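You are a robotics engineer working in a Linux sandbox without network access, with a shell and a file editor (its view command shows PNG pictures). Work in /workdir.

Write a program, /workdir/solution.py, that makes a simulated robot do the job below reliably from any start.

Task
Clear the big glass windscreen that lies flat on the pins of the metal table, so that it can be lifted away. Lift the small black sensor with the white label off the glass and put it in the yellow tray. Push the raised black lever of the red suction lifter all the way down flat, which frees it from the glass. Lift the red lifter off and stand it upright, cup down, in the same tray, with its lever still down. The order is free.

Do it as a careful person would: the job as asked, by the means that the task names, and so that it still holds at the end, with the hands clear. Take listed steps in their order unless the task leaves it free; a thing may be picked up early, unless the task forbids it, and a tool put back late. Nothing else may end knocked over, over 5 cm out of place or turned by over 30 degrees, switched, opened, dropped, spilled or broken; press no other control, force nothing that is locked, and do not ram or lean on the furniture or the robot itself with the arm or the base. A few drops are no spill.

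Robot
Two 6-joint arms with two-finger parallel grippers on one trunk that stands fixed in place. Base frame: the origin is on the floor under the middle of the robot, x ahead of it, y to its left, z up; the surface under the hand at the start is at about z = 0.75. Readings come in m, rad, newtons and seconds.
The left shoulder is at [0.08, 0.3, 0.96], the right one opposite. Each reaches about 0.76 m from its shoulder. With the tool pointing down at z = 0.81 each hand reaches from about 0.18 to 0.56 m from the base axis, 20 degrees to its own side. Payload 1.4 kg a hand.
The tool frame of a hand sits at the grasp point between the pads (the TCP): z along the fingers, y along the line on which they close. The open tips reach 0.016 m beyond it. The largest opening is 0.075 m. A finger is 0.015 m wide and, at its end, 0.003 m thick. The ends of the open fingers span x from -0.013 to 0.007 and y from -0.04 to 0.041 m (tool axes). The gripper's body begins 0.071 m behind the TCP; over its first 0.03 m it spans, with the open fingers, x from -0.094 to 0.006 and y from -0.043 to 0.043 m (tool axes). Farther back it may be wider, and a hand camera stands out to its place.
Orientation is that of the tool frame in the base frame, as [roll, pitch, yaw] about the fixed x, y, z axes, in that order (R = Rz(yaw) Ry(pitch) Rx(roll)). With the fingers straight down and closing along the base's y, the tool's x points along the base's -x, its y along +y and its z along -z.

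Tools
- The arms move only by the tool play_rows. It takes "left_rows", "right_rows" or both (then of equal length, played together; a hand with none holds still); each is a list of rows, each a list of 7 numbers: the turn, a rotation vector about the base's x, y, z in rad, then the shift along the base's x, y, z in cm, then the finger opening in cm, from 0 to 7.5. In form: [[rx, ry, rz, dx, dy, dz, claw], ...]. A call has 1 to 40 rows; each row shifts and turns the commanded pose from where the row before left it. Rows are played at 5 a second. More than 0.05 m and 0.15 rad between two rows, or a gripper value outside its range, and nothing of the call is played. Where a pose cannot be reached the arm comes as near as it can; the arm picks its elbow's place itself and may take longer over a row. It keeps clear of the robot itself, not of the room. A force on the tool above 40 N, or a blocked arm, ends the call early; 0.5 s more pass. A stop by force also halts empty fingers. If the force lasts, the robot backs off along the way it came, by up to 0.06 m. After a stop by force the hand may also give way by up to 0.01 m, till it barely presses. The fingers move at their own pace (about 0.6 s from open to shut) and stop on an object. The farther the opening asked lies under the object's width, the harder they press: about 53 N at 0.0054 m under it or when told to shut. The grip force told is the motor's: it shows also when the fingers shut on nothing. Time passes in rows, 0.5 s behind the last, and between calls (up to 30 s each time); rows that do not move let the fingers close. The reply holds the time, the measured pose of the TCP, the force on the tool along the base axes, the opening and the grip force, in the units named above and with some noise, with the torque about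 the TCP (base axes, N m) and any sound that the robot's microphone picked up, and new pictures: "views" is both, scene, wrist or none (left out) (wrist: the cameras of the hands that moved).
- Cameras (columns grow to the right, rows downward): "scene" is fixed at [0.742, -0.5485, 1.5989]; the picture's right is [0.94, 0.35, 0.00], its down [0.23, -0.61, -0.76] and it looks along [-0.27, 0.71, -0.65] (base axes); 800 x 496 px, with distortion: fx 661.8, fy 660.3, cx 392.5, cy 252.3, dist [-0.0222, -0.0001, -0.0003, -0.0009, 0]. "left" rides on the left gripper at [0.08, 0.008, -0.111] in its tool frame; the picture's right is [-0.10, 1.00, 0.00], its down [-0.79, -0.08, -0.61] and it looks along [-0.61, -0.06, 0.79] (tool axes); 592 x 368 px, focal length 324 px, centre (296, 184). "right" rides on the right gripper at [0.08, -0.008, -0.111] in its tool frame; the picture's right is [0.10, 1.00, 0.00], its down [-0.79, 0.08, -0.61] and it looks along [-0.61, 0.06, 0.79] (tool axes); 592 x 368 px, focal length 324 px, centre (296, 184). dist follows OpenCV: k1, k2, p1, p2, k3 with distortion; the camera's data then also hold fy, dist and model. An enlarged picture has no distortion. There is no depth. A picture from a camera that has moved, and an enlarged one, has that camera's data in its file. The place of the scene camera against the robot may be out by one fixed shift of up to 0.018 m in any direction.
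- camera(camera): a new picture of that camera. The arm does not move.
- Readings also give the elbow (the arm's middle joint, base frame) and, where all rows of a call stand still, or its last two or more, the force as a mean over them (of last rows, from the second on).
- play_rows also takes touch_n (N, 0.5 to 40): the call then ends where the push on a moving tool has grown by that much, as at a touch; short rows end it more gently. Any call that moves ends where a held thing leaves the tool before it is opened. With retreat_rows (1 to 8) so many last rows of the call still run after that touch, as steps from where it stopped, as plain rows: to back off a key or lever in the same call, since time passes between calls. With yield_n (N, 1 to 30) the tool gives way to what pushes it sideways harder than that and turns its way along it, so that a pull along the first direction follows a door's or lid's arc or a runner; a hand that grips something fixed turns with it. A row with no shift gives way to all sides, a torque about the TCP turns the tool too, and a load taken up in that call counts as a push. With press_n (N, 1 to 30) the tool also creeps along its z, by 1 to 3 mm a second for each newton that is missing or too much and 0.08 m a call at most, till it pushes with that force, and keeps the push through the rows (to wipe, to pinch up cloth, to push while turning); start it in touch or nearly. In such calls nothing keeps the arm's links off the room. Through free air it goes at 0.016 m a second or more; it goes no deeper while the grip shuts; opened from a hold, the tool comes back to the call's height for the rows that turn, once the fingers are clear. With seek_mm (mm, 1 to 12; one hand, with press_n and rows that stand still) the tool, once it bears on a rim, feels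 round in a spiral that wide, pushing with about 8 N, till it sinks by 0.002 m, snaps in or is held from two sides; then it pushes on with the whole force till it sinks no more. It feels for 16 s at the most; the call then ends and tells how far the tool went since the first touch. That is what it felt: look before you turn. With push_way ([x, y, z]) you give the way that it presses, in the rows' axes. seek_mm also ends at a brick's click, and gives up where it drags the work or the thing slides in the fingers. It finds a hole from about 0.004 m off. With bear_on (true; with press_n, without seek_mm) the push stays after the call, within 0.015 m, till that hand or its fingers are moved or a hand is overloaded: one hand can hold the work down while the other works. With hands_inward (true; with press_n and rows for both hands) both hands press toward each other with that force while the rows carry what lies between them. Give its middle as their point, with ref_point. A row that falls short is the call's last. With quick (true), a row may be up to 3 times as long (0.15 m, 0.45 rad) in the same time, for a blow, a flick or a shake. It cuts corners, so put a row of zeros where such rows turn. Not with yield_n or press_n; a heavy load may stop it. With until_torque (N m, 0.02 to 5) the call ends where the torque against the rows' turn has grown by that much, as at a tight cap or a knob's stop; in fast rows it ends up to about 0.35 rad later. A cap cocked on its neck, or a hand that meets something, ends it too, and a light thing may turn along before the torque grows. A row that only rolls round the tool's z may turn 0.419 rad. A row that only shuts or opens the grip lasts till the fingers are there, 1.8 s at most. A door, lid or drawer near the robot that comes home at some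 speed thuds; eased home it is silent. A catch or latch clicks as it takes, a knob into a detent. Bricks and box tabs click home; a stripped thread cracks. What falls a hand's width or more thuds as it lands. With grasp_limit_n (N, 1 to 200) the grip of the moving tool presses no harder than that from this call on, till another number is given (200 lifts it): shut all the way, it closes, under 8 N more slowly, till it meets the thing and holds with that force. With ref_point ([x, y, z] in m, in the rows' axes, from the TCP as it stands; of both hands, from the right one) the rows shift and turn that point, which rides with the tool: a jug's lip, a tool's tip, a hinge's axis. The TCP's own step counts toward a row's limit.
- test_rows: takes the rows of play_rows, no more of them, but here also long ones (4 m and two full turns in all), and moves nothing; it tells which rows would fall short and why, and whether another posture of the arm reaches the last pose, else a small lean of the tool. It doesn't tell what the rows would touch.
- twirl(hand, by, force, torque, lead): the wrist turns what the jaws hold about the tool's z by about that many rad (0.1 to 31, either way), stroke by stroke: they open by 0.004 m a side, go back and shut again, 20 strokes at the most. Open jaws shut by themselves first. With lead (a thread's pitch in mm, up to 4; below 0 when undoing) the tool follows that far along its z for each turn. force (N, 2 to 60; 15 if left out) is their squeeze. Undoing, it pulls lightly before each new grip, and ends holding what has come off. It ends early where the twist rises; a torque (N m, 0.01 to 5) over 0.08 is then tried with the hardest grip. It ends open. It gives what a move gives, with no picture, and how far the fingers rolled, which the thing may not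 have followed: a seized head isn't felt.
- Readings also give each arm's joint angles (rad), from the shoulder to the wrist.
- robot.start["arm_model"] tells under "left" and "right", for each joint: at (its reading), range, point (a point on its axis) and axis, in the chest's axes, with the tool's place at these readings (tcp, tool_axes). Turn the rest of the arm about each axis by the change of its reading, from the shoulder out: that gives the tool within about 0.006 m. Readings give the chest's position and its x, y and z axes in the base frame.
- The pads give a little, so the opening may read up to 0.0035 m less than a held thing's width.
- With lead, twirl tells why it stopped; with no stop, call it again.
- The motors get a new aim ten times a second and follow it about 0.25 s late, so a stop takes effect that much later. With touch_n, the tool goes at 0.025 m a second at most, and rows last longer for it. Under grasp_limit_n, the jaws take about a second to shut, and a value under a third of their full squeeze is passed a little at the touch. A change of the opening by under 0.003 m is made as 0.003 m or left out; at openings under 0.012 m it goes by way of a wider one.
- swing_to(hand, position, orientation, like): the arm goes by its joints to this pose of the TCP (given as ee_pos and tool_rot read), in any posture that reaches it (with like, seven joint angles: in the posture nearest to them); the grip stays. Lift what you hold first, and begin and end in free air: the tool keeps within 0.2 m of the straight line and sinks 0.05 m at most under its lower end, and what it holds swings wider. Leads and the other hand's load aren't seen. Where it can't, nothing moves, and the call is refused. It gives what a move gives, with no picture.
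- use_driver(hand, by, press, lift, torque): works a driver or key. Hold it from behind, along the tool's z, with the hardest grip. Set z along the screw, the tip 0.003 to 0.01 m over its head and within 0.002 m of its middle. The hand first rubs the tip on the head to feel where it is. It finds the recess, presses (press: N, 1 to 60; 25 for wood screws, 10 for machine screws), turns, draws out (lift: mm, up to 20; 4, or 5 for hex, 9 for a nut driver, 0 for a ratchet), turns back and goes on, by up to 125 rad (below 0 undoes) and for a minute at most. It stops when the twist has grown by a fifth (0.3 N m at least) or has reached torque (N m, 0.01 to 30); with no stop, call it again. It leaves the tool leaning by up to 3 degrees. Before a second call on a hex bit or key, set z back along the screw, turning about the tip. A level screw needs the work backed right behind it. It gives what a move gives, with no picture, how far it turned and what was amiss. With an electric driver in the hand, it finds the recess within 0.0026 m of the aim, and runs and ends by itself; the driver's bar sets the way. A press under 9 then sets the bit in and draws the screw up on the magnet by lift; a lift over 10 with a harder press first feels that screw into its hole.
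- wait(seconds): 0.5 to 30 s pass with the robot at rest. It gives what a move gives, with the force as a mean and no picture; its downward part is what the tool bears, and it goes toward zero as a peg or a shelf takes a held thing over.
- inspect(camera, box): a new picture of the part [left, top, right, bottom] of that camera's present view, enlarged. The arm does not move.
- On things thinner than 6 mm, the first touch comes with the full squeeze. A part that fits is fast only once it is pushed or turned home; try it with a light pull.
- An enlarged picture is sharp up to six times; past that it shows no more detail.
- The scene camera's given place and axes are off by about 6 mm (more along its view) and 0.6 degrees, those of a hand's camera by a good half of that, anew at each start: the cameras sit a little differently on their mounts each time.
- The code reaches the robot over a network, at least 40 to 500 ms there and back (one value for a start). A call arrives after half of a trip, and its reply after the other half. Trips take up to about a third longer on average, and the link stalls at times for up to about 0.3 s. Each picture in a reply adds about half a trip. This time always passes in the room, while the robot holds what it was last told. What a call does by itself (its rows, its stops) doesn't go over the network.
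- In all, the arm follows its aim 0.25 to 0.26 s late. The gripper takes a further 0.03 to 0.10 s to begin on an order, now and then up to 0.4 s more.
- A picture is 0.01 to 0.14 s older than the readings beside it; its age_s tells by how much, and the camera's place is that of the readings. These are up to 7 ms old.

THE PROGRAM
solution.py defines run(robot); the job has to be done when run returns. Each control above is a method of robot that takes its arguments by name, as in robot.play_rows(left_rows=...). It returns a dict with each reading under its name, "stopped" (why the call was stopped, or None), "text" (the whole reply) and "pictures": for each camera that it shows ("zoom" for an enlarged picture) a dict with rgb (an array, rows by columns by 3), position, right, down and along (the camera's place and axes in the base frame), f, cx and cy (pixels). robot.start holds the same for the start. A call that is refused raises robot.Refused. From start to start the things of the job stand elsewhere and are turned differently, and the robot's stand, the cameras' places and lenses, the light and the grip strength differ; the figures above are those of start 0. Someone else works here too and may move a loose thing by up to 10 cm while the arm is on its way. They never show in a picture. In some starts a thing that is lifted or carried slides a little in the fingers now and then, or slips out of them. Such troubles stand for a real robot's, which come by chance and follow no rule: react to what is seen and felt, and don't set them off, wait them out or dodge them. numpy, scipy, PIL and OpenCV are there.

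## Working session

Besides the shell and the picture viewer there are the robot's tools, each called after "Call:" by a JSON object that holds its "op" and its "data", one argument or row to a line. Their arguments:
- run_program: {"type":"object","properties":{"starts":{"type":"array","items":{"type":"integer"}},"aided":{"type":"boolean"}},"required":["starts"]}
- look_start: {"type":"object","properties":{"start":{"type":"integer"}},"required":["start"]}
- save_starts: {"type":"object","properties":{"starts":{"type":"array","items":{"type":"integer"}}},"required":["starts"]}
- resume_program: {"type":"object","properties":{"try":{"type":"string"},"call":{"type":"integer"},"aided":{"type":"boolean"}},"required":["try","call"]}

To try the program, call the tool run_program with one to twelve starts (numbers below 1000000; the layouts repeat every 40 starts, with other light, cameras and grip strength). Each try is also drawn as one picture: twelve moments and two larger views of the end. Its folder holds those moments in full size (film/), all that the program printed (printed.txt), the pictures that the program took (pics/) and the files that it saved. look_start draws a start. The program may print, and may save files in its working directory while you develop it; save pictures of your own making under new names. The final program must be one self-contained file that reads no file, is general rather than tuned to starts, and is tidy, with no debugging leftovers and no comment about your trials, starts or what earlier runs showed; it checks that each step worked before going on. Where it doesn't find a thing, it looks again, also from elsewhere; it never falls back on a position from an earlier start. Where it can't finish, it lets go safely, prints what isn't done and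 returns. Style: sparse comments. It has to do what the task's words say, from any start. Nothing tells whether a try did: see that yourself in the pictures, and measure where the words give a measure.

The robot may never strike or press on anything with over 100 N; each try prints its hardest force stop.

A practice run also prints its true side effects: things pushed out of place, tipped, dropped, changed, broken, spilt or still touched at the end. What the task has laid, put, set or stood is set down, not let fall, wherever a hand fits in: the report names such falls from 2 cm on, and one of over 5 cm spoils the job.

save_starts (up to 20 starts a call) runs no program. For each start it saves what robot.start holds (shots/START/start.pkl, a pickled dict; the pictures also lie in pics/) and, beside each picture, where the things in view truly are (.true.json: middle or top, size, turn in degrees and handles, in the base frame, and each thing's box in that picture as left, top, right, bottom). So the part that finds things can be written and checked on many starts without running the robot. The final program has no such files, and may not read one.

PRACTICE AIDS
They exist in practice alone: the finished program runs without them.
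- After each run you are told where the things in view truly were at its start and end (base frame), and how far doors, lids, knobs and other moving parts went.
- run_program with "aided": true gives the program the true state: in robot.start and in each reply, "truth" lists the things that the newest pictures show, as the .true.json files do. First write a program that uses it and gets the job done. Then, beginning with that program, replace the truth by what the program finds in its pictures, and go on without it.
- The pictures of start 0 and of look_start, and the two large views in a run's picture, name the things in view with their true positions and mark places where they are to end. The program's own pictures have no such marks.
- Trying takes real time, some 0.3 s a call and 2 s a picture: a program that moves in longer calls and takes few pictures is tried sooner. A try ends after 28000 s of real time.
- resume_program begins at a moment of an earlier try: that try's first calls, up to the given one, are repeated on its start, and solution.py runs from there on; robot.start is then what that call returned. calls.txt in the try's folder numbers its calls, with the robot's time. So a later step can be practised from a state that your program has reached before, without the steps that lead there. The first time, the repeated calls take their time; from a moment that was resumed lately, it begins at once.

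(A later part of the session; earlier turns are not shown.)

```bash
cd /workdir; cat dev/src/3_belief.py dev/src/4_room.py
```

```text
# ---------------------------------------------------------------- what is known of the robot and the things

SIDES = ('left', 'right')
HAND_WEIGHT, HAND_MIDDLE = 11.0, (-0.044, 0, -0.105)
FLEX = np.array([0, 0, 0, 0.014, 0.024, 0])
UNSEEN = np.array([0.5 * DEG, 0.5 * DEG, 0.4, 0.06, 0.06, 0.001])


class Belief:
    """A Kalman filter over the errors of the arms and cameras and the poses of the things."""

    def __init__(self, start):
        arm = np.r_[np.array([1, 1.2, 1.6, 4.5, 2.2, 2.6]) * DEG, [0.03] * 3, [0.45 * DEG] * 3, [0.0035] * 3]
        spreads = dict(left=arm, right=arm, scene=np.r_[[0.6 * DEG] * 3, [0.014] * 3],
                       station=UNSEEN, lifter=UNSEEN, sensor=UNSEEN, tray=UNSEEN)
        ends = np.cumsum([len(s) for s in spreads.values()])
        self.part = {name: slice(end - len(s), end) for (name, s), end in zip(spreads.items(), ends)}
        self.x = np.zeros(ends[-1])
        self.P = np.diag(np.concatenate(list(spreads.values())) ** 2)
        self.anchor, self.base, self.mount, self.last_view = {}, {}, {}, {}
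        for side in SIDES:
            q = self.last_view[side] = joint_angles(start, side)
            self.base[side] = arm_base(start, side)
            read = forward(self.base[side], q)[-1]
            self.mount[side] = inverse(read) @ given_pose(start['pictures'][side])
            self.absorb(lambda x: (position(self.frames(side, q, x=x)[-1]) - position(read)) / 0.005)
            self.absorb_fingertips(side, start)

    def droop(self, side, q, load):
        frames = forward(self.base[side], q)
        return FLEX * (HAND_WEIGHT * leverage(frames, HAND_MIDDLE) + load * leverage(frames, (0, 0, 0)))

    def frames(self, side, q, load=0.0, x=None):
        """Where the links truly are at the readings q."""
        error = (self.x if x is None else x)[..., self.part[side]]
        base = shift(*np.moveaxis(error[..., 6:9], -1, 0)) @ self.base[side]
        return forward(base, q + error[..., :6] + self.droop(side, q, load))

    def readings(self, side, T, load=0.0):
        """The joint readings at which the tool truly has the pose T."""
        error = self.x[self.part[side]]
        q = backward(shift(*error[6:9]) @ self.base[side], T)
        too_far = q[..., 2:3] < 0.05
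        return np.where(too_far, -9, q - error[:6] - self.droop(side, q - error[:6], load))

    def camera(self, side, x=None):
        """A hand's camera in its tool frame."""
        return self.mount[side] @ twist((self.x if x is None else x)[..., self.part[side]][..., 9:])

    def scene_view(self, picture):
        return View(picture, lambda x: given_pose(picture) @ twist(x[..., self.part['scene']]))

    def hand_view(self, side, picture, q, load):
        joints = np.arange(6) + self.part[side].start
        self.P[joints, joints] += (0.12 * DEG) ** 2 * min(1, np.abs(q - self.last_view[side]).max())
        self.last_view[side] = q
        return View(picture, lambda x: self.frames(side, q, load, x)[-1] @ self.camera(side, x))

    def pose(self, name, x=None):
        v = (self.x if x is None else x)[..., self.part[name]]
        return placed(twist(v) @ self.anchor[name], position(self.anchor[name]) + v[..., 3:])

    def put(self, name, T, spread=UNSEEN):
        part = self.part[name]
        self.anchor[name], self.x[part] = T, 0
        self.P[part, :] = self.P[:, part] = 0
        self.P[part, part] = np.diag(spread ** 2)

    def copy(self, name, to):
        new, old = self.part[to], self.part[name]
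        self.anchor[to], self.x[new] = self.anchor[name], self.x[old]
        self.P[new, :] = self.P[old, :]
        self.P[:, new] = self.P[:, old]

    def linear(self, function, x):
        values = function(np.vstack([x, x + 1e-5 * np.eye(len(x))]))
        return values[0], (values[1:] - values[0]).T / 1e-5

    def absorb(self, residual, gate=np.inf):
        """Takes in a measurement whose residuals have unit variance, unless it is too surprising."""
        x = self.x
        for _ in range(3):
            value, H = self.linear(residual, x)
            value = value + H @ (self.x - x)
            weight = inverse(H @ self.P @ H.T + np.eye(len(value)))
            x = self.x - self.P @ H.T @ weight @ value
        if value @ weight @ value > gate:
            return False
        self.x, self.P = x, self.P - self.P @ H.T @ weight @ H @ self.P
        return True

    def absorb_fingertips(self, side, reply):
        view, half = View(reply['pictures'][side], None), reply[side + '_gripper_width'] / 2 + 0.0015
        tips, seen = np.array([[0.0055, -half, 0.0155], [0.0055, half, 0.0155]]), fingertips(view.rgb, side)
        self.absorb(lambda x: (view.pixels(apply(inverse(self.camera(side, x)), tips)) - seen).reshape(len(x), 4), 25)

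    # ------------------------------------------------------------ supports

    def station(self):
        """The frame of the fixture: under the lifter's first place, x leading across the glass."""
        T = self.pose('station')
        return shift(*position(T)[:2]) @ turn(Z, heading(T))

    def ground(self, support, x, y):
        if 'station' not in self.anchor:
            return np.where(np.hypot(x, y) > 0.35, LIFTER_SEAT, np.nan)
        across, along, _ = np.moveaxis(apply(inverse(self.station()), np.stack([x, y, 0 * x], -1)), -1, 0)
        if support == 'glass':
            return np.where((across > GLASS_EDGE - 0.02) & (across < 0.3) & (np.abs(along + 0.1) < 0.45),
                            glass_height(along), np.nan)
        top = TABLE_TOP + (TRAY_FLOOR if support == 'tray' else 0)
        return np.where((across > -0.48) & (across < 0) & (np.abs(along) < 0.5), top, np.nan)

    def resting(self, support, x, y, yaw):
        if support != 'glass':
            return shift(x, y, TABLE_TOP + (TRAY_FLOOR if support == 'tray' else 0)) @ turn(Z, yaw)
        station = self.station() if 'station' in self.anchor else shift(x, y) @ turn(Z, yaw)
        across, along, _ = position(inverse(station) @ shift(x, y))
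        slope = (glass_height(along + 0.001) - glass_height(along)) / 0.001
        return station @ shift(across, along, glass_height(along)) @ turn(X, slope) @ turn(Z, yaw - heading(station))

    # ------------------------------------------------------------ sightings

    def fit(self, thing, view, T):
        """Fits the thing in the view, starting from its resting pose T."""
        seen = inverse(view.pose(self.x)) @ T
        _, H = self.linear(lambda x: untwist(inverse(seen) @ inverse(view.pose(x)) @ T), self.x)
        weights = inverse(np.linalg.cholesky(H @ self.P @ H.T + np.diag((UNSEEN * [2, 2, 1, 1, 1, 3]) ** 2)))
        return thing.fit(view, seen, lambda P: weights @ untwist(inverse(seen) @ P)) if seen[2, 3] > 0.03 else None

    def find(self, thing, view, support):
        """The best fit of the thing in the view: where it was last, else anywhere on the support."""
        known = thing.name in self.anchor
        fits = [self.fit(thing, view, self.pose(thing.name))] if known else []
        if not any(fit and fit[0] > 0.8 for fit in fits):
            for x, y, yaw in search(thing, view, view.pose(self.x), lambda x, y: self.ground(support, x, y)):
                if thing.two_way:
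                    expected = heading(self.pose(thing.name)) if known else np.arctan2(y, x)
                    yaw += np.pi * np.round((expected - yaw) / np.pi)
                fits.append(self.fit(thing, view, self.resting(support, x, y, yaw)))
        return max(filter(None, fits), key=lambda fit: fit[0], default=(-1,))

    def sight(self, thing, view, support):
        """Looks for the thing in the view and takes in where it is. Returns whether it was seen."""
        quality, *fit = self.find(thing, view, support)
        if quality < 0.5:
            return False
        seen, left, jacobian = fit
        Q, U = np.linalg.qr(jacobian)
        floor = np.diag(np.r_[[0.3 * DEG] * 3, [0.0005 + 0.002 * seen[2, 3]] * 3] ** 2)
        whiten = inverse(np.linalg.cholesky(np.eye(6) + U @ floor @ U.T))

        def residual(x):
            return (untwist(inverse(view.pose(x) @ seen) @ self.pose(thing.name, x)) @ U.T + Q.T @ left) @ whiten.T

        if thing.name not in self.anchor or not self.absorb(residual, gate=30):
            T = view.pose(self.x) @ seen
            self.put(thing.name, self.resting(support, *position(T)[:2], heading(T)))
            self.absorb(residual)
        return True


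# ---------------------------------------------------------------- clearance

def strand(points, radius, spacing=0.012):
    """Spheres (x, y, z, radius) along a polyline."""
    points = np.array(points, float)
    runs = [np.linspace(a, b, 2 + int(np.linalg.norm(b - a) / spacing))[1:] for a, b in zip(points, points[1:])]
    points = np.vstack([points[:1]] + runs)
    return np.c_[points, np.full(len(points), radius)]


def finger(sign, opening):
    y = opening / 2
    edges = [[(0.0055, y, 0.0155), (0.0055, y, -0.071)],
             [(0.0055, y + 0.003, 0.0155), (0.0055, y + 0.009, -0.02), (0.0055, y + 0.021, -0.06)],
             [(-0.004, y + 0.002, 0.0155), (-0.014, y + 0.005, 0), (-0.04, y + 0.013, -0.03), (-0.09, y + 0.02, -0.06)]]
    return np.vstack([strand(edge, 0) for edge in edges]) * [1, sign, 1, 1]


def hand_spheres(opening, camera):
    fingers = np.vstack([finger(-1, opening), finger(1, opening)])
    fingers[:, 3] = np.where(fingers[:, 2] > -0.022, -0.006, 0)     # the tips are known best and may come closer
    palm = [(0, -0.036, -0.08), (0, 0.036, -0.08), (-0.088, 0.036, -0.08), (-0.088, -0.036, -0.08), (0, -0.036, -0.08)]
    return np.vstack([fingers, strand(palm, 0.008, 0.02), strand([(-0.044, 0, -0.115), (-0.044, 0, -0.165)], 0.032, 0.03),
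                      strand([(-0.02, 0, -0.125), camera], 0.006, 0.02), [[*camera, 0.017]]])


LINK_SPHERES = {1: strand([(0, 0, 0), (0, 0, UPPER_ARM)], 0.045, 0.06),
                2: strand([(-0.03, 0, 0), (-0.05, 0, 0.06), (0, 0, FOREARM)], 0.04, 0.05),
                3: np.array([[-0.03, 0, 0.04, 0.035]]),
                4: np.array([[-0.05, 0, 0, 0.04]])}
LIFTER_SPHERES = np.c_[np.vstack([ring(CUP_RADIUS, 0, 28), ring(0.03, 0, 6),
                                  [(-LEVER_LENGTH, y, PIVOT_HEIGHT - 0.003) for y in (-0.013, 0.013)]]), np.zeros(36)]
SENSOR_SPHERES = np.vstack([strand([(x * SENSOR_HALF[0], y * SENSOR_HALF[1], z)
                                    for x, y in ((-1, -1), (1, -1), (1, 1), (-1, 1), (-1, -1))], 0, 0.015)
                            for z in (0, SENSOR_HEIGHT)])


def spheres_at(T, spheres):
    points = apply(T, spheres[:, :3])
    return np.concatenate([points, np.broadcast_to(spheres[:, 3:], points.shape[:-1] + (1,))], -1)


def block(frame, x, y, z, rounding=0.0):
    """An upright block between the given bounds in a frame."""
    bounds = np.array([x, y, z], float)
    return inverse(frame @ shift(*bounds.mean(1))), (bounds[:, 1] - bounds[:, 0]) / 2, rounding


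def post(frame, x, y, radius, z):
    return block(frame, (x - radius, x + radius), (y - radius, y + radius), z, radius)


def distances(blocks, points):
    """From each point to the nearest block; negative inside."""
    nearest = np.full(points.shape[:-1], np.inf)
    for T, half, rounding in blocks:
        x, y, z = np.moveaxis(np.abs(points @ T[:3, :3].T + T[:3, 3]) - half + [rounding, rounding, 0], -1, 0)
        flat = np.hypot(np.maximum(x, 0), np.maximum(y, 0)) + np.minimum(np.maximum(x, y), 0) - rounding
        nearest = np.minimum(nearest, np.hypot(np.maximum(flat, 0), np.maximum(z, 0)) + np.minimum(np.maximum(flat, z), 0))
    return nearest


def gap(blocks, spheres):
    return (distances(blocks, spheres[..., :3]) - spheres[..., 3]).min(-1)


def fixture_blocks(station):
    blocks = [block(station, (-0.435, 1), (-1.5, 0.6), (0.6, TABLE_TOP)),
              block(station, (-0.04, 1), (-1.5, 0.3), (TABLE_TOP, 0.92)),
              block(station, (-0.149, -0.103), (-0.75, -0.215), (TABLE_TOP, 0.808)),
              block(station, (-0.16, -0.09), (0.16, 0.21), (TABLE_TOP, 1.005)),
              *(post(station, -0.126, y, 0.031, (0.8, 1.0)) for y in (-0.291, -0.661))]
    bounds = (0.32, 0.08, -0.1, -0.24, -0.4, -1.2)
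    for high, low in zip(bounds, bounds[1:]):
        rise = glass_height(high) - glass_height(low)
        pane = station @ shift(0, low, glass_height(low) + 0.0005) @ turn(X, rise / (high - low))
        blocks.append(block(pane, (GLASS_EDGE, 1), (0, high - low), (-0.015, 0)))
    return blocks


def trunk_blocks():
    return [block(np.eye(4), (-0.1, 0.17), (-0.43, 0.43), (0.79, 0.85)), post(np.eye(4), -0.03, 0, 0.04, (0.85, 2))]


def tray_blocks(T):
    (x, y), z = TRAY_HALF, (-0.02, TRAY_HEIGHT)
    return [block(T @ turn(Z, a), *sides, z) for a in (0, np.pi)
            for sides in (((x - TRAY_WALL, x), (-y, y)), ((-x, x), (y - TRAY_WALL, y)))]


def sensor_blocks(T):
    return [block(T, SENSOR_HALF[0] * np.array([-1, 1]), SENSOR_HALF[1] * np.array([-1, 1]), (-0.02, SENSOR_HEIGHT), 0.004)]


def lifter_blocks(T):
    return [post(T, 0, 0, CUP_RADIUS, (-0.02, 0.016)), post(T, 0, 0, 0.035, (0, 0.024)),
            post(T @ shift(z=BAR_HEIGHT) @ turn(X, np.pi / 2), 0, 0, BAR_RADIUS, (-BAR_HALF, BAR_HALF)),
            *(post(T, 0, y, 0.009, (0, BAR_HEIGHT)) for y in (-0.0488, 0.0488))]


def lever_blocks(T, angle):
    return [block(T @ shift(z=PIVOT_HEIGHT) @ turn(Y, angle), (-LEVER_LENGTH, 0), (-0.013, 0.013), (-0.003, 0.003))]
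```

```bash
cd /workdir; cat dev/src/5_arm.py; cat dev/lib.py; cat dev/e7.py
```

```text
# ---------------------------------------------------------------- one soft arm

STIFFNESS = np.array([80, 80, 80, 12, 10, 10.0])
FRICTION = np.array([0.2, 0.6, 0.5, 0.4, 0.35, 0.4]) * DEG
OPEN = 0.075


class Arm:
    def __init__(self, robot, side, belief):
        self.robot, self.side, self.belief = robot, side, belief
        self.base = belief.base[side]
        self.note(robot.start)
        self.goal, self.aim = self.q.copy(), self.q.copy()
        self.way, self.trim = np.zeros(6), np.zeros(6)
        self.claw, self.load, self.heard = OPEN, 0.0, ''

    def note(self, reply):
        self.q = joint_angles(reply, self.side)
        self.width = reply[self.side + '_gripper_width']

    def tool(self, q=None):
        return self.belief.frames(self.side, self.q if q is None else q, self.load)[-1]

    def solve(self, T):
        return self.belief.readings(self.side, T, self.load)

    def anchor(self):
        """Rows are steps from the commanded pose; this pins that pose down."""
        T = forward(self.base, self.aim)[-1]
        self.note(self.robot.swing_to(hand=self.side, position=position(T).tolist(),
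                                      orientation=Rotation.from_matrix(T[:3, :3]).as_euler('xyz').tolist()))

    def send(self, aims, rest=1):
        aims = np.vstack([self.aim, np.clip(aims, JOINT_LOW - 0.03, JOINT_HIGH + 0.03)])
        T = forward(self.base, aims)[-1]
        parts = 1 + np.maximum(np.linalg.norm(np.diff(position(T), axis=0), axis=1) // 0.045,
                               np.abs(np.diff(aims, axis=0)).sum(1) // 0.145).astype(int)
        aims = np.vstack([aims[:1]] + [np.linspace(a, b, n + 1)[1:] for a, b, n in zip(aims, aims[1:], parts)])
        T = forward(self.base, np.vstack([aims] + [aims[-1]] * rest))[-1]
        rows = np.c_[untwist(T[1:] @ inverse(T[:-1]))[:, :3], 100 * np.diff(position(T), axis=0),
                     np.full(len(T) - 1, 100 * self.claw)]
        for batch in np.array_split(rows, 1 + (len(rows) - 1) // 40):
            reply = self.robot.play_rows(**{self.side + '_rows': batch.tolist()})
            self.note(reply)
            self.heard += ''.join(text for text in reply['text'].split('\n') if text.startswith('heard'))
            if reply['stopped']:
                self.goal, self.aim = self.q.copy(), self.q.copy()
                self.anchor()
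                raise Setback(f'the {self.side} arm was stopped: {reply["stopped"]}')
        self.aim = aims[-1]

    def aims(self, path, force):
        """Commands that make up for the load and for the force that the fingers are to exert."""
        frames = forward(self.base, path)
        torque = -self.load * leverage(frames, (0, 0, 0))
        for k, (F, axis) in enumerate(zip(frames, JOINT_AXES)):
            torque[:, k] += (np.cross(F[:, :3, axis], position(frames[-1]) - position(F)) * force).sum(-1)
        return path + torque / STIFFNESS + self.trim

    def follow(self, path, pace=0.035, force=(0, 0, 0), rest=1):
        """Runs smoothly through joint readings, at about `pace` metres a row."""
        path = np.vstack([self.goal, path])
        steps = np.linalg.norm(np.diff(position(forward(self.base, path)[-1]), axis=0), axis=1)
        along = np.r_[0, np.cumsum(np.maximum(steps, 0.3 * np.abs(np.diff(path, axis=0)).max(1)) + 1e-9)]
        speed = np.ones(int(along[-1] / pace) + 3)
        speed[0], speed[-2:] = 0.5, (0.6, 0.25)
        marks = np.r_[0, np.cumsum(speed)] * along[-1] / speed.sum()
        path = np.stack([np.interp(marks, along, joint) for joint in path.T], 1)
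        ways = []
        for step in np.diff(path, axis=0):
            self.way = np.clip(self.way + step / 0.002, -1, 1)
            ways.append(self.way)
        self.goal = path[-1]
        self.send(self.aims(path[1:], force) + FRICTION * ways, rest)

    def miss(self):
        return position(self.tool()) - position(self.tool(self.goal))

    def settle(self, within=0.002, tries=4):
        for _ in range(tries):
            if np.linalg.norm(self.miss()) < within:
                break
            error = self.goal - self.q
            way = np.where(np.abs(error) > 0.0015, np.sign(error), self.way)
            self.trim = np.clip(self.trim + np.where(way * self.way > 0, 0.9, 0.3) * error, -0.07, 0.07)
            self.way = way
            self.send(self.aims(self.goal[None], (0, 0, 0)) + FRICTION * way)

    def slide(self, T, pace=0.012, force=(0, 0, 0)):
        """Moves the tool straight to T."""
        path = self.solve(line(self.tool(self.goal), T))[1:]
        if slack(path).min() < 0:
            raise Setback(f'the {self.side} arm cannot reach along its way')
        self.follow(path, pace, force)

    def grip(self, claw):
        self.claw = claw
        self.send(self.aim[None], rest=3)
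import glob,pickle,json,sys,time
for f in sorted(glob.glob('/workdir/dev/src/[1-4]*.py')): exec(compile(open(f).read(),f,'exec'))
np.set_printoptions(precision=1,suppress=True,linewidth=200)
from PIL import Image
STARTS=[s for s in range(40) if s!=7]
def load(s):
    d=pickle.load(open(f'/workdir/shots/{s}/start.pkl','rb')); T=[]
    for c in ('left','right','scene'): T+=json.load(open(f'/workdir/shots/{s}/pics/000_{c}.true.json'))['things']
    return d,true_poses(T)
def true_poses(things):
    T={}
    for x in things: T[x['name']]={**T.get(x['name'],{}),**x}
    o={}
    if 'suction lifter' in T:
        t=T['suction lifter']; R=turn(Z,(t['yaw']+90)*DEG)@turn(X,-5.8*DEG if t['centre'][2]>0.9 else 0); o['lifter']=placed(R,t['centre'],(0,0,0.0485))
    if 'kit tray' in T:
        t=T['kit tray']; o['tray']=shift(*t.get('centre',t.get('top'))[:2],0.75)@turn(Z,t['yaw']*DEG)
    if 'rain sensor' in T:
        t=T['rain sensor']; a=heading(o['lifter']) if 'lifter' in o else 0
        o['sensor']=placed(turn(Z,a)@turn(X,-t['tilt']*DEG)@turn(Z,t['yaw']*DEG-a),t['centre'],(0,0,0.011))
    return o
def perr(A,B,two=True):
    a=(heading(A)-heading(B))/DEG; m=180 if two else 360
    return np.r_[1000*(position(A)-position(B)),(a+m/2)%m-m/2]
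SENSOR_BOX=[corners([0,0,0.011],[.023,.028,.011])]
def overlay(view,b,names=('lifter','tray','sensor')):
    im=view.rgb.copy()
    for n,parts in(('lifter',LIFTER_RED),('tray',TRAY_YELLOW),('sensor',SENSOR_BOX)):
        if n in b.anchor and n in names:
            for p in parts:
                c=apply(inverse(view.pose(b.x))@b.pose(n),p)
                if c[:,2].min()>0.01: cv2.polylines(im,[(cv2.convexHull(view.pixels(c).astype(np.float32))*16).astype(np.int32)],True,(0,255,0),1,cv2.LINE_AA,4)
    return im
import pickle
np.set_printoptions(precision=3,suppress=True,linewidth=200)
CAL={'right':([0.89,0.79,-0.97,-3.6,-0.74,0.28],[-7.2,-9.6,0.3]),'left':([-0.6,1.3,-2,6.7,-1.1,0.28],[24,3.4,-8])}
LOG=[]
def run(robot):
    b=Belief(robot.start)
    for s in SIDES: b.x[b.part[s]][:9]=np.r_[np.array(CAL[s][0])*DEG,np.array(CAL[s][1])/1000]
    L,R=Arm(robot,'left',b),Arm(robot,'right',b); S={'tag':'','r':None}
    note=Arm.note
    def logged(s,r):
        q0=s.q; note(s,r); S['r']=r
    Arm.note=logged
    send=Arm.send
    def send2(s,*a,**k):
        q0=s.q; send(s,*a,**k); LOG.append(dict(side=s.side,tag=S['tag'],c=s.aim.copy(),q=s.q,q0=q0,goal=s.goal.copy(),way=s.way.copy(),load=s.load,trim=s.trim.copy(),n=len(a[0]),r=S['r']))
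    Arm.send=send2
    def say(a,tag):
        t={t['name']:t for t in S['r']['truth']}
        print(tag,'miss',(1000*a.miss()).round(0),'el %.2f'%a.q[2],a.width,t['red lifter lever']['now'],t['suction lifter']['centre'],t['rain sensor']['centre'],t['rain sensor']['yaw'],a.heard)
    def go(a,T): a.trim*=0; q=a.solve(T); assert slack(q)>0,q; a.follow(q,0.03)
    try:
        for g in(L,R):
            y=g.base[1,3]; go(g,placed(pointing(0,5*DEG),[0.38,y,1.0])); g.anchor(); go(g,placed(pointing(0,45*DEG),[0.42,y,1.14]))
        O=pointing(32*DEG,72*DEG,-100*DEG); tip=np.array([-0.002,0.003,0.015])
        if (O[:3,:3]@tip)[2]>(O[:3,:3]@(tip*[1,-1,1]))[2]: tip[1]*=-1
        P=np.array([0.784,-0.043,0.991]); u=np.array([np.cos(20*DEG),np.sin(20*DEG),0]); R.claw=0; S['tag']='drag'
        at=lambda k,z:placed(O,P-k*u+[0,0,z],tip)
        go(R,at(0.15,0.1)); go(R,at(0.06,0.04))
        R.slide(at(0.016,0.015)); say(R,'hover0'); R.settle(); say(R,'hover'); robot.camera(camera='right')
        R.slide(at(0.016,0),0.005,(0,0,-2)); say(R,'down')
        robot.inspect(camera='scene',box=[440,330,680,480])
        for k in(0.01,0.03,0.06,0.1): R.slide(at(0.016+k,0),0.005,(0,0,-2)); say(R,'drag')
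        robot.inspect(camera='scene',box=[380,330,620,480])
        R.slide(at(0.116,0.05)); say(R,'up'); S['tag']=''
        go(R,placed(pointing(0,50*DEG),[0.45,-0.3,1.15]))
    except (Setback,AssertionError) as e: print('fail',e)
    try:
        RL=shift(0.72,0.1011,0.9568)@turn(X,-5.8*DEG)
        O=pointing(-20*DEG,53*DEG,90*DEG); tip=np.array([-0.002,0,0.015]); L.claw=0; S['tag']='lever'
        go(L,RL@placed(O,[-0.1,0.02,0.17],tip))
        L.slide(RL@placed(O,[-0.032,0,0.108],tip)); say(L,'hover0'); L.settle(); say(L,'hover')
        for a in np.array([52,42,30,15,0])*DEG:
            p=[-0.056*np.cos(a)+0.003*np.sin(a),0,0.0354+0.056*np.sin(a)+0.003*np.cos(a)]
            L.slide(RL@placed(O,p,tip),0.005,3*np.array([-np.sin(a),0,-np.cos(a)])); say(L,'push')
        L.slide(RL@placed(O,[-0.08,0,0.1],tip))
        O=pointing(0,60*DEG,90*DEG)@turn(Y,-18*DEG); loc=np.array([-0.003,0,-0.002]); L.claw=0.048
        G=RL@placed(O,[0,0,0.0858],loc); print(heading(G@turn(Y,-np.pi/2))/DEG,L.solve(G))
        L.slide(G@shift(z=-0.05)); L.slide(G); say(L,'at0'); L.settle(); say(L,'at'); L.grip(0); say(L,'grip')
        S['tag']='load'; L.load=3.0
        L.slide(shift(-0.01,0,0.02)@G,0.005); say(L,'lift'); L.slide(shift(-0.03,0,0.05)@G,0.01); say(L,'lift'); L.settle(); say(L,'lift'); print(L.trim/DEG)
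        G=RL@turn(X,5.8*DEG)@inverse(RL)@G
        L.slide(placed(G,[0.6,0.15,1.17],loc),0.02)
        rng=np.random.default_rng(0)
        for k in range(16):
            p=[rng.uniform(0.3,0.6),rng.uniform(0.1,0.4),rng.uniform(1.16,1.22)]
            T=placed(turn(Z,rng.uniform(-0.6,0.3))@G,p,loc)
            if slack(L.solve(T))>0.1: go(L,T); L.settle(tries=1)
        go(L,placed(G,[0.42,0.1,1.15],loc)); robot.camera(camera='left')
        for z in(0.95,0.89,0.86,0.845):
            L.slide(placed(turn(Z,-0.2)@G,[0.37,0.085,z],loc),0.02); say(L,'low0'); L.settle(); say(L,'low'); robot.camera(camera='left')
        L.load=0; L.trim*=0; L.slide(L.tool(L.goal)@shift()); say(L,'unload'); L.grip(0.048); say(L,'open'); L.slide(L.tool(L.goal)@shift(z=-0.05)); say(L,'back'); robot.camera(camera='scene')
    except (Setback,AssertionError) as e: print('fail',e)
    S['tag']='free'; rng=np.random.default_rng(1)
    for k in range(30):
        T=placed(pointing(rng.uniform(-0.5,0.3),rng.uniform(20,70)*DEG,rng.uniform(-1.6,1.6)),[rng.uniform(0.35,0.72),rng.uniform(-0.55,-0.25),rng.uniform(1.12,1.22)])
        if slack(R.solve(T))>0.1:
            go(R,T); m=[np.linalg.norm(R.miss())]
            for i in range(3): R.settle(tries=1); m.append(np.linalg.norm(R.miss()))
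            print(np.round(1000*np.array(m),1),end='')
    pickle.dump([robot.start]+LOG,open('log.pkl','wb'))
```

View /workdir/start0/pics/000_scene.png

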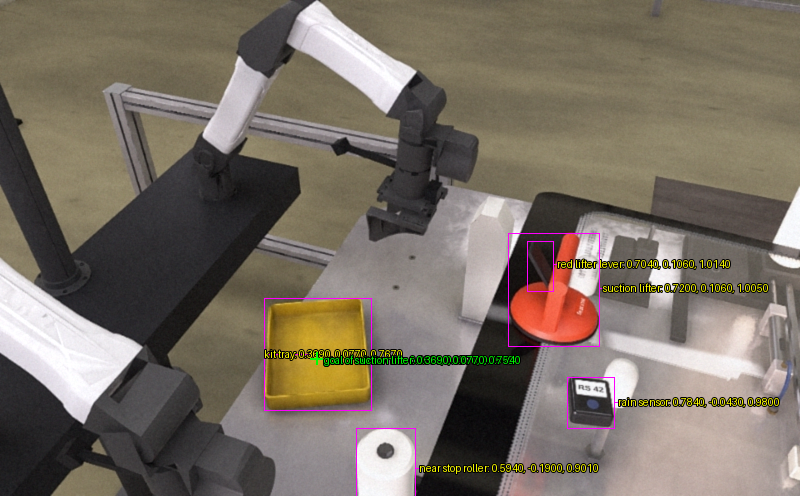

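```bash
cd /workdir; cat dev/tab.py; python3 dev/tab.py; cat runs/013*/printed.txt | cut -c1-400 | head -60; cat shots/0/pics/000_scene.true.json | head -120
```

```text
import pickle, json, os, numpy as np
from PIL import Image, ImageDraw
np.set_printoptions(precision=3,suppress=True,linewidth=200)
S=[]
for s in sorted(map(int,os.listdir('shots'))):
    if not os.path.exists(f'shots/{s}/start.pkl'): continue
    d=pickle.load(open(f'shots/{s}/start.pkl','rb'))
    T={}
    for c in ('left','right','scene'):
        for x in json.load(open(f'shots/{s}/pics/000_{c}.true.json'))['things']:
            T[x['name']+('_t' if 'top' in x else '')]=x
    g=lambda n,k: T.get(n,{}).get(k)
    tr=g('kit tray_t','top') or g('kit tray','centre')
    print(s,'Lif',g('suction lifter','centre'),g('suction lifter','yaw'),'S',g('rain sensor','centre'),g('rain sensor','yaw'),'T',tr[:2] if tr else None,g('kit tray_t','yaw'),'L',np.round(d['left_ee_pos'],2),'R',np.round(d['right_ee_pos'],2), set(T)-{'kit tray','kit tray_t','suction lifter','rain sensor','red lifter lever','near stop roller','far stop roller','glass feeler'} or '')
    S.append((s,d['pictures']['scene']['rgb']))
for k in range(0,len(S),12):
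    im=Image.new('RGB',(533*3,330*4))
    for i,(s,r) in enumerate(S[k:k+12]):
        a=Image.fromarray(r).resize((533,330),Image.LANCZOS); ImageDraw.Draw(a).text((5,5),str(s),fill=(0,255,0),font_size=20)
        im.paste(a,(533*(i%3),330*(i//3)))
    im.save(f'dev/sheet{k//12}.png')
0 Lif [0.72, 0.106, 1.005] -90.0 S [0.784, -0.043, 0.98] 12.0 T [0.369, 0.077] -63.0 L [0.4  0.3  0.88] R [ 0.39 -0.3   0.88] 
1 Lif [0.62, 0.106, 1.005] -90.0 S [0.616, -0.092, 0.983] 46.0 T [0.427, 0.05] 15.0 L [0.3  0.3  0.89] R [ 0.4  -0.3   0.88] 
2 Lif [0.57, 0.056, 1.005] -90.0 S [0.689, -0.125, 0.982] 113.0 T [0.306, 0.012] -8.0 L [0.31 0.3  0.89] R [ 0.31 -0.3   0.88] 
3 Lif [0.584, -0.364, 1.005] -135.0 S [0.498, -0.595, 0.984] 113.0 T [0.338, -0.165] 37.0 L [0.4  0.3  0.89] R [ 0.16 -0.54  0.99] 
4 Lif [0.513, -0.364, 1.005] -135.0 S [0.413, -0.598, 0.984] -34.0 T [0.395, -0.04] -51.0 L [0.4  0.3  0.89] R [ 0.3  -0.3   0.88] 
5 Lif [0.62, 0.056, 1.005] -90.0 S [0.674, -0.148, 0.983] 49.0 T [0.429, 0.039] 49.0 L [0.31 0.3  0.89] R [ 0.31 -0.3   0.88] 
6 Lif [0.62, 0.106, 1.005] -90.0 S [0.711, -0.119, 0.984] 31.0 T [0.296, 0.306] 21.0 L [0.3  0.3  0.89] R [ 0.4  -0.3   0.88] 
8 Lif [0.67, 0.106, 1.005] -90.0 S [0.637, -0.07, 0.981] 150.0 T [0.393, 0.033] None L [0.4  0.3  0.89] R [ 0.4  -0.3   0.88] 
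9 Lif [0.62, 0.106, 1.005] -90.0 S [0.673, -0.112, 0.983] -76.0 T [0.347, -0.077] -76.0 L [0.31 0.3  0.88] R [ 0.4  -0.3   0.88] 
10 Lif [0.67, 0.056, 1.005] -90.0 S [0.775, -0.146, 0.983] 123.0 T [0.349, -0.053] -87.0 L [0.4  0.3  0.89] R [ 0.4  -0.3   0.88] 
11 Lif [0.62, 0.106, 1.005] -90.0 S [0.636, -0.149, 0.985] 173.0 T [0.364, 0.184] 158.0 L [0.31 0.3  0.89] R [ 0.4  -0.3   0.89] 
12 Lif [0.67, 0.106, 1.005] -90.0 S [0.698, -0.09, 0.982] 139.0 T [0.439, -0.052] 59.0 L [0.4  0.3  0.89] R [ 0.4  -0.3   0.89] 
13 Lif [0.62, 0.206, 1.005] -90.0 S [0.737, 0.063, 0.979] -111.0 T [0.403, 0.262] -7.0 L [0.3  0.3  0.89] R [ 0.4  -0.3   0.88] 
14 Lif [0.62, 0.106, 1.005] -90.0 S [0.74, -0.12, 0.984] -125.0 T [0.387, 0.025] 39.0 L [0.31 0.3  0.88] R [ 0.4  -0.3   0.88] 
15 Lif [0.67, 0.156, 1.005] -90.0 S [0.72, -0.096, 0.985] 116.0 T [0.473, 0.181] -43.0 L [0.4  0.3  0.89] R [ 0.4  -0.3   0.88] 
16 Lif [0.67, 0.156, 1.005] -90.0 S [0.726, -0.014, 0.981] 70.0 T [0.411, 0.037] -2.0 L [0.4  0.3  0.89] R [ 0.4  -0.3   0.88] 
17 Lif [0.548, -0.399, 1.005] -135.0 S [0.461, -0.607, 0.983] 92.0 T [0.217, -0.251] 152.0 L [0.4  0.3  0.89] R [ 0.16 -0.54  0.99] 
18 Lif [0.67, 0.156, 1.005] -90.0 S [0.665, -0.066, 0.984] -28.0 T [0.364, -0.087] -93.0 L [0.4 0.3 0.9] R [ 0.4  -0.3   0.88] 
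19 Lif [0.62, 0.006, 1.005] -90.0 S [0.748, -0.179, 0.982] 18.0 T [0.32, -0.093] -112.0 L [0.4  0.3  0.89] R [ 0.31 -0.3   0.88] 
20 Lif [0.62, 0.006, 1.005] -90.0 S [0.694, -0.126, 0.978] 102.0 T [0.298, -0.07] None L [0.4  0.3  0.89] R [ 0.31 -0.3   0.88] 
21 Lif [0.72, 0.106, 1.005] -90.0 S [0.665, -0.111, 0.983] -140.0 T [0.391, -0.076] 140.0 L [0.4  0.3  0.89] R [ 0.39 -0.3   0.88] 
22 Lif [0.67, 0.056, 1.005] -90.0 S [0.622, -0.155, 0.983] -171.0 T [0.408, -0.145] 167.0 L [0.4  0.3  0.89] R [ 0.4  -0.3   0.89] 
23 Lif [0.62, 0.106, 1.005] -90.0 S [0.695, -0.133, 0.984] -78.0 T [0.333, -0.101] -4.0 L [0.31 0.3  0.89] R [ 0.4  -0.3   0.88] 
24 Lif [0.548, -0.399, 1.005] -135.0 S [0.471, -0.527, 0.979] 112.0 T [0.267, -0.19] -145.0 L [0.4  0.3  0.88] R [ 0.16 -0.54  0.99] 
25 Lif [0.67, 0.106, 1.005] -90.0 S [0.628, -0.148, 0.985] -12.0 T [0.444, 0.148] 170.0 L [0.4  0.3  0.88] R [ 0.4  -0.3   0.88] 
26 Lif [0.62, 0.106, 1.005] -90.0 S [0.712, -0.084, 0.982] 7.0 T [0.336, 0.139] 160.0 L [0.31 0.3  0.89] R [ 0.4  -0.3   0.88] 
27 Lif [0.67, 0.156, 1.005] -90.0 S [0.767, 0.001, 0.98] -5.0 T [0.355, 0.179] -115.0 L [0.4  0.3  0.88] R [ 0.4  -0.3   0.88] 
28 Lif [0.67, 0.156, 1.005] -90.0 S [0.676, -0.063, 0.983] -114.0 T [0.463, 0.106] -130.0 L [0.39 0.3  0.89] R [ 0.4  -0.3   0.88] 
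29 Lif [0.62, 0.006, 1.005] -90.0 S [0.656, -0.175, 0.982] 103.0 T [0.333, 0.074] -82.0 L [0.4  0.3  0.88] R [ 0.31 -0.3   0.88] 
30 Lif [0.67, 0.056, 1.005] -90.0 S [0.666, -0.147, 0.983] -44.0 T [0.336, -0.026] None L [0.4  0.3  0.89] R [ 0.4  -0.3   0.89] 
31 Lif [0.57, 0.056, 1.005] -90.0 S [0.674, -0.157, 0.983] -120.0 T [0.286, -0.042] -90.0 L [0.3  0.3  0.89] R [ 0.31 -0.3   0.88] 
32 Lif [0.62, 0.056, 1.005] -90.0 S [0.606, -0.171, 0.984] 57.0 T [0.44, 0.043] -98.0 L [0.3  0.3  0.88] R [ 0.3  -0.3   0.88] 
33 Lif [0.62, 0.106, 1.005] -90.0 S [0.654, -0.053, 0.98] -127.0 T [0.338, 0.077] -5.0 L [0.31 0.3  0.88] R [ 0.4  -0.3   0.88] 
34 Lif [0.67, 0.156, 1.005] -90.0 S [0.774, 0.028, 0.978] 74.0 T [0.366, 0.103] -9.0 L [0.4  0.3  0.89] R [ 0.4  -0.3   0.88] 
35 Lif [0.725, -0.152, 1.005] -135.0 S [0.582, -0.355, 0.985] 36.0 T [0.532, 0.124] -117.0 L [0.31 0.3  1.03] R [ 0.24 -0.46  1.03] 
36 Lif [0.57, 0.056, 1.005] -90.0 S [0.613, -0.157, 0.983] -59.0 T [0.3, 0.102] 78.0 L [0.31 0.3  0.88] R [ 0.31 -0.3   0.88] 
37 Lif [0.67, 0.156, 1.005] -90.0 S [0.672, 0.003, 0.98] -128.0 T [0.323, 0.126] 168.0 L [0.4  0.3  0.88] R [ 0.4  -0.3   0.88] 
38 Lif [0.62, 0.106, 1.005] -90.0 S [0.708, -0.107, 0.983] -104.0 T [0.305, -0.118] -5.0 L [0.31 0.3  0.88] R [ 0.4  -0.3   0.88] 
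39 Lif [0.67, 0.056, 1.005] -90.0 S [0.773, -0.189, 0.985] 112.0 T [0.339, 0.136] 99.0 L [0.4  0.3  0.89] R [ 0.4  -0.3   0.89] 
90.3 [0.7073, 0.1086, 1.0789] [2.7, 0.4, -1.9] [0.721, 0.106, 1.005] 6 [0.951, 1.06] None
91.1 [0.7066, 0.1095, 1.0796] [-9.2, 4.0, -6.5] [0.72, 0.106, 1.006] 6 [0.951, 1.06] None
92.5 [0.7011, 0.1088, 1.0903] [8.6, -1.7, -1.3] [0.714, 0.106, 1.015] 6 [0.959, 1.07] None
93.6 [0.7011, 0.1088, 1.0903] [7.2, -1.6, -1.6] [0.714, 0.106, 1.015] 6 [0.96, 1.07] None
{"time_s": 0.0, "things": [{"name": "rain sensor", "centre": [0.784, -0.043, 0.98], "size": [0.046, 0.056, 0.022], "yaw": 12.0, "tilt": 4, "foot_top_z": [0.966, 0.993], "box": [567, 377, 614, 428]}, {"name": "kit tray", "top": [0.369, 0.077, 0.754], "size": [0.192, 0.152], "yaw": -63.0}, {"name": "red lifter lever", "centre": [0.704, 0.106, 1.014], "handles": [[0.682, 0.11, 1.046]], "moves": "turns", "axis": [0.0, 1.0, -0.1], "pivot": [0.72, 0.104, 0.992], "now": 51.9, "shut_open": [0.0, 52.0], "box": [527, 241, 553, 291]}, {"name": "suction lifter", "centre": [0.72, 0.106, 1.005], "size": [0.118, 0.118, 0.097], "yaw": -90.0, "tilt": 6, "foot_top_z": [0.951, 1.059], "handles": [[0.72, 0.109, 1.042]], "box": [508, 233, 599, 346]}, {"name": "near stop roller", "centre": [0.594, -0.19, 0.901], "moves": "turns", "axis": [0.0, 0.0, 1.0], "pivot": [0.594, -0.19, 0.812], "now": 0.0, "shut_open": [0.0, 360.0], "box": [356, 428, 415, 511]}, {"name": "kit tray", "centre": [0.369, 0.077, 0.767], "size": [0.2, 0.16, 0.035], "yaw": -63.0, "tilt": 0, "foot_top_z": [0.75, 0.785], "box": [264, 298, 371, 410]}, {"name": "far stop roller", "centre": [0.594, -0.56, 0.901], "moves": "turns", "axis": [0.0, 0.0, 1.0], "pivot": [0.594, -0.56, 0.812], "now": 0.0, "shut_open": [0.0, 360.0]}]}
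```

```bash
cd /workdir; cat dev/v2.py; cat dev/v3.py; cat dev/k6.py; ls runs runs/013*; cat runs/013*/calls.txt | cut -c1-200 | head -30
```

```text
exec(open('dev/lib.py').read())
find=Belief.find; Qs=[]
def f2(s,*a):
    r=find(s,*a); Qs.append(r[0]); return r
Belief.find=f2
run=sys.argv[1]; L=pickle.load(open(f'runs/{run}/log.pkl','rb')); d=L[0]; _,T=load(int(run.split('start')[1])%40)
b=Belief(d); v=b.scene_view(d['pictures']['scene'])
b.sight(LIFTER,v,'glass'); b.copy('lifter','station'); b.sight(TRAY,v,'table'); b.sight(SENSOR,v,'glass')
k=0
for r in L[1:]:
  for side in SIDES:
    if side not in r.get('pictures',{}): continue
    k+=1; q=joint_angles(r,side); v=b.hand_view(side,r['pictures'][side],q,0); o=f'{k:2d} {side[0]} '; t0=time.time()
    for th,sup in((LIFTER,'glass'),(TRAY,'table'),(SENSOR,'glass')):
        c=apply(inverse(v.pose(b.x))@b.pose(th.name),np.array([[0,0,0.02]])); u=v.pixels(c)[0]
        if c[0,2]<0.03 or (u<-40).any() or (u>v.size+40).any(): o+='| '+' '*26; continue
        before=position(inverse(b.frames(side,q)[-1])@b.pose(th.name)); ok=b.sight(th,v,sup); after=position(inverse(b.frames(side,q)[-1])@b.pose(th.name))
        o+=f'| {th.name[0]} {Qs[-1]:5.2f} '+('d%3.0f '%(1000*np.linalg.norm(after-before))+'%-14s'%str(perr(b.pose(th.name),T[th.name],th.two_way).round().astype(int)[[0,1,3]]) if ok else 'MISS'+' '*15)
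    print(o,'%.1fs'%(time.time()-t0),b.x[b.part[side]][:6]/DEG); Image.fromarray(overlay(v,b)).save(f'/tmp/w_{k:02d}.png')
for s in SIDES: print(b.x[b.part[s]][6:9]*1000,b.x[b.part[s]][9:12]/DEG,b.x[b.part[s]][12:]*1000)
exec(open('dev/lib.py').read())
L=pickle.load(open('runs/010_start0/log.pkl','rb')); d=L[0]; _,T=load(0)
b=Belief(d)
b.x[0:9]=np.r_[np.array([-0.3,1.1,-1.7,6.5,-1.2,-0.3])*DEG,np.array([18.8,4.7,1.4])/1000]; b.x[15:24]=np.r_[np.array([0.2,0,0.2,-4.3,-0.5,0.])*DEG,np.array([-16.7,-4.9,7])/1000]
v=b.scene_view(d['pictures']['scene'])
for n in T: b.put(n,T[n],np.ones(6)*1e-4)
b.copy('lifter','station')
for th,s in((LIFTER,'glass'),(TRAY,'table'),(SENSOR,'glass')): b.sight(th,v,s)
print(b.x[30:36]*1000)
def show(view,qs,w,k=1):
    im=cv2.resize(view.rgb,None,fx=k,fy=k,interpolation=cv2.INTER_CUBIC); C=inverse(view.pose(b.x))
    for side,q in qs.items():
        F=b.frames(side,q); S=np.vstack([spheres_at(F[-1],hand_spheres(w,position(b.mount[side])))]+[spheres_at(F[i],s) for i,s in LINK_SPHERES.items()])
        c=apply(C,S[:,:3])
        for u,z,r in zip(view.pixels(c),c[:,2],S[:,3]): cv2.circle(im,(int(u[0]*k),int(u[1]*k)),max(1,int(k*r*view.f/z)),(0,255,0),1,cv2.LINE_AA)
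    for Tb,h,r in fixture_blocks(b.station())[2:7]+trunk_blocks()+lever_blocks(b.pose('lifter'),LEVER_RAISED):
        c=apply(C@inverse(Tb),corners([0,0,0],h)); u=view.pixels(c)*k
        for i in range(8):
            for j in(1,2,4):
                if i&j==0: cv2.line(im,tuple(map(int,u[i])),tuple(map(int,u[i|j])),(255,0,255),1,cv2.LINE_AA)
    return im
Image.fromarray(show(v,{s:joint_angles(d,s) for s in SIDES},0.075,2)).save('/tmp/a.png')
e=[e for e in L[1:] if e['tag']=='drag'][6]
j=json.load(open('runs/010_start0/pics/019_zoom.json')); j['rgb']=np.array(Image.open('runs/010_start0/pics/019_zoom.png').convert('RGB'))
Image.fromarray(show(b.scene_view(j),{'right':e['q']},0,1)).save('/tmp/b.png')
exec(open('dev/src/1_geometry.py').read())
import pickle,sys
np.set_printoptions(precision=2,suppress=True,linewidth=200)
L=pickle.load(open(sys.argv[1]+'/log.pkl','rb')); st=L[0]
for e in L[1:]:
    s=e['side']; r=e['r']
    if e['tag'] in sys.argv[2:]: print(s[0],e['tag'],e['n'],'q',e['q'],'c-q',(e['c']-e['q'])/DEG,'way',e['way'].round().astype(int),'moved',(e['q']-e['q0'])/DEG,r[s+'_force'])
runs:
002_start1
004_start0
005_start0
006_start0
006_start5
007_start0
007_start21
008_start0
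009_start0
010_start0
011_start0
012_start0
013_start0

runs/013_start0:
calls.txt
film
film.png
printed.txt
solution.py
1 2.2 s play_rows
2 2.9 s swing_to
3 5.3 s play_rows
4 8.3 s play_rows
5 9.0 s swing_to
6 11.8 s play_rows
7 20.3 s play_rows
8 23.3 s play_rows
9 26.9 s play_rows
10 27.8 s play_rows
11 28.8 s play_rows
12 29.8 s play_rows
13 29.8 s camera
14 31.8 s play_rows
15 31.9 s inspect
16 35.1 s play_rows
17 39.0 s play_rows
18 43.4 s play_rows
19 48.0 s play_rows
20 48.0 s inspect
21 50.2 s play_rows
22 58.8 s play_rows
23 65.7 s play_rows
24 68.5 s play_rows
25 69.5 s play_rows
26 72.2 s play_rows
27 74.4 s play_rows
28 76.6 s play_rows
29 78.9 s play_rows
30 80.9 s play_rows
```

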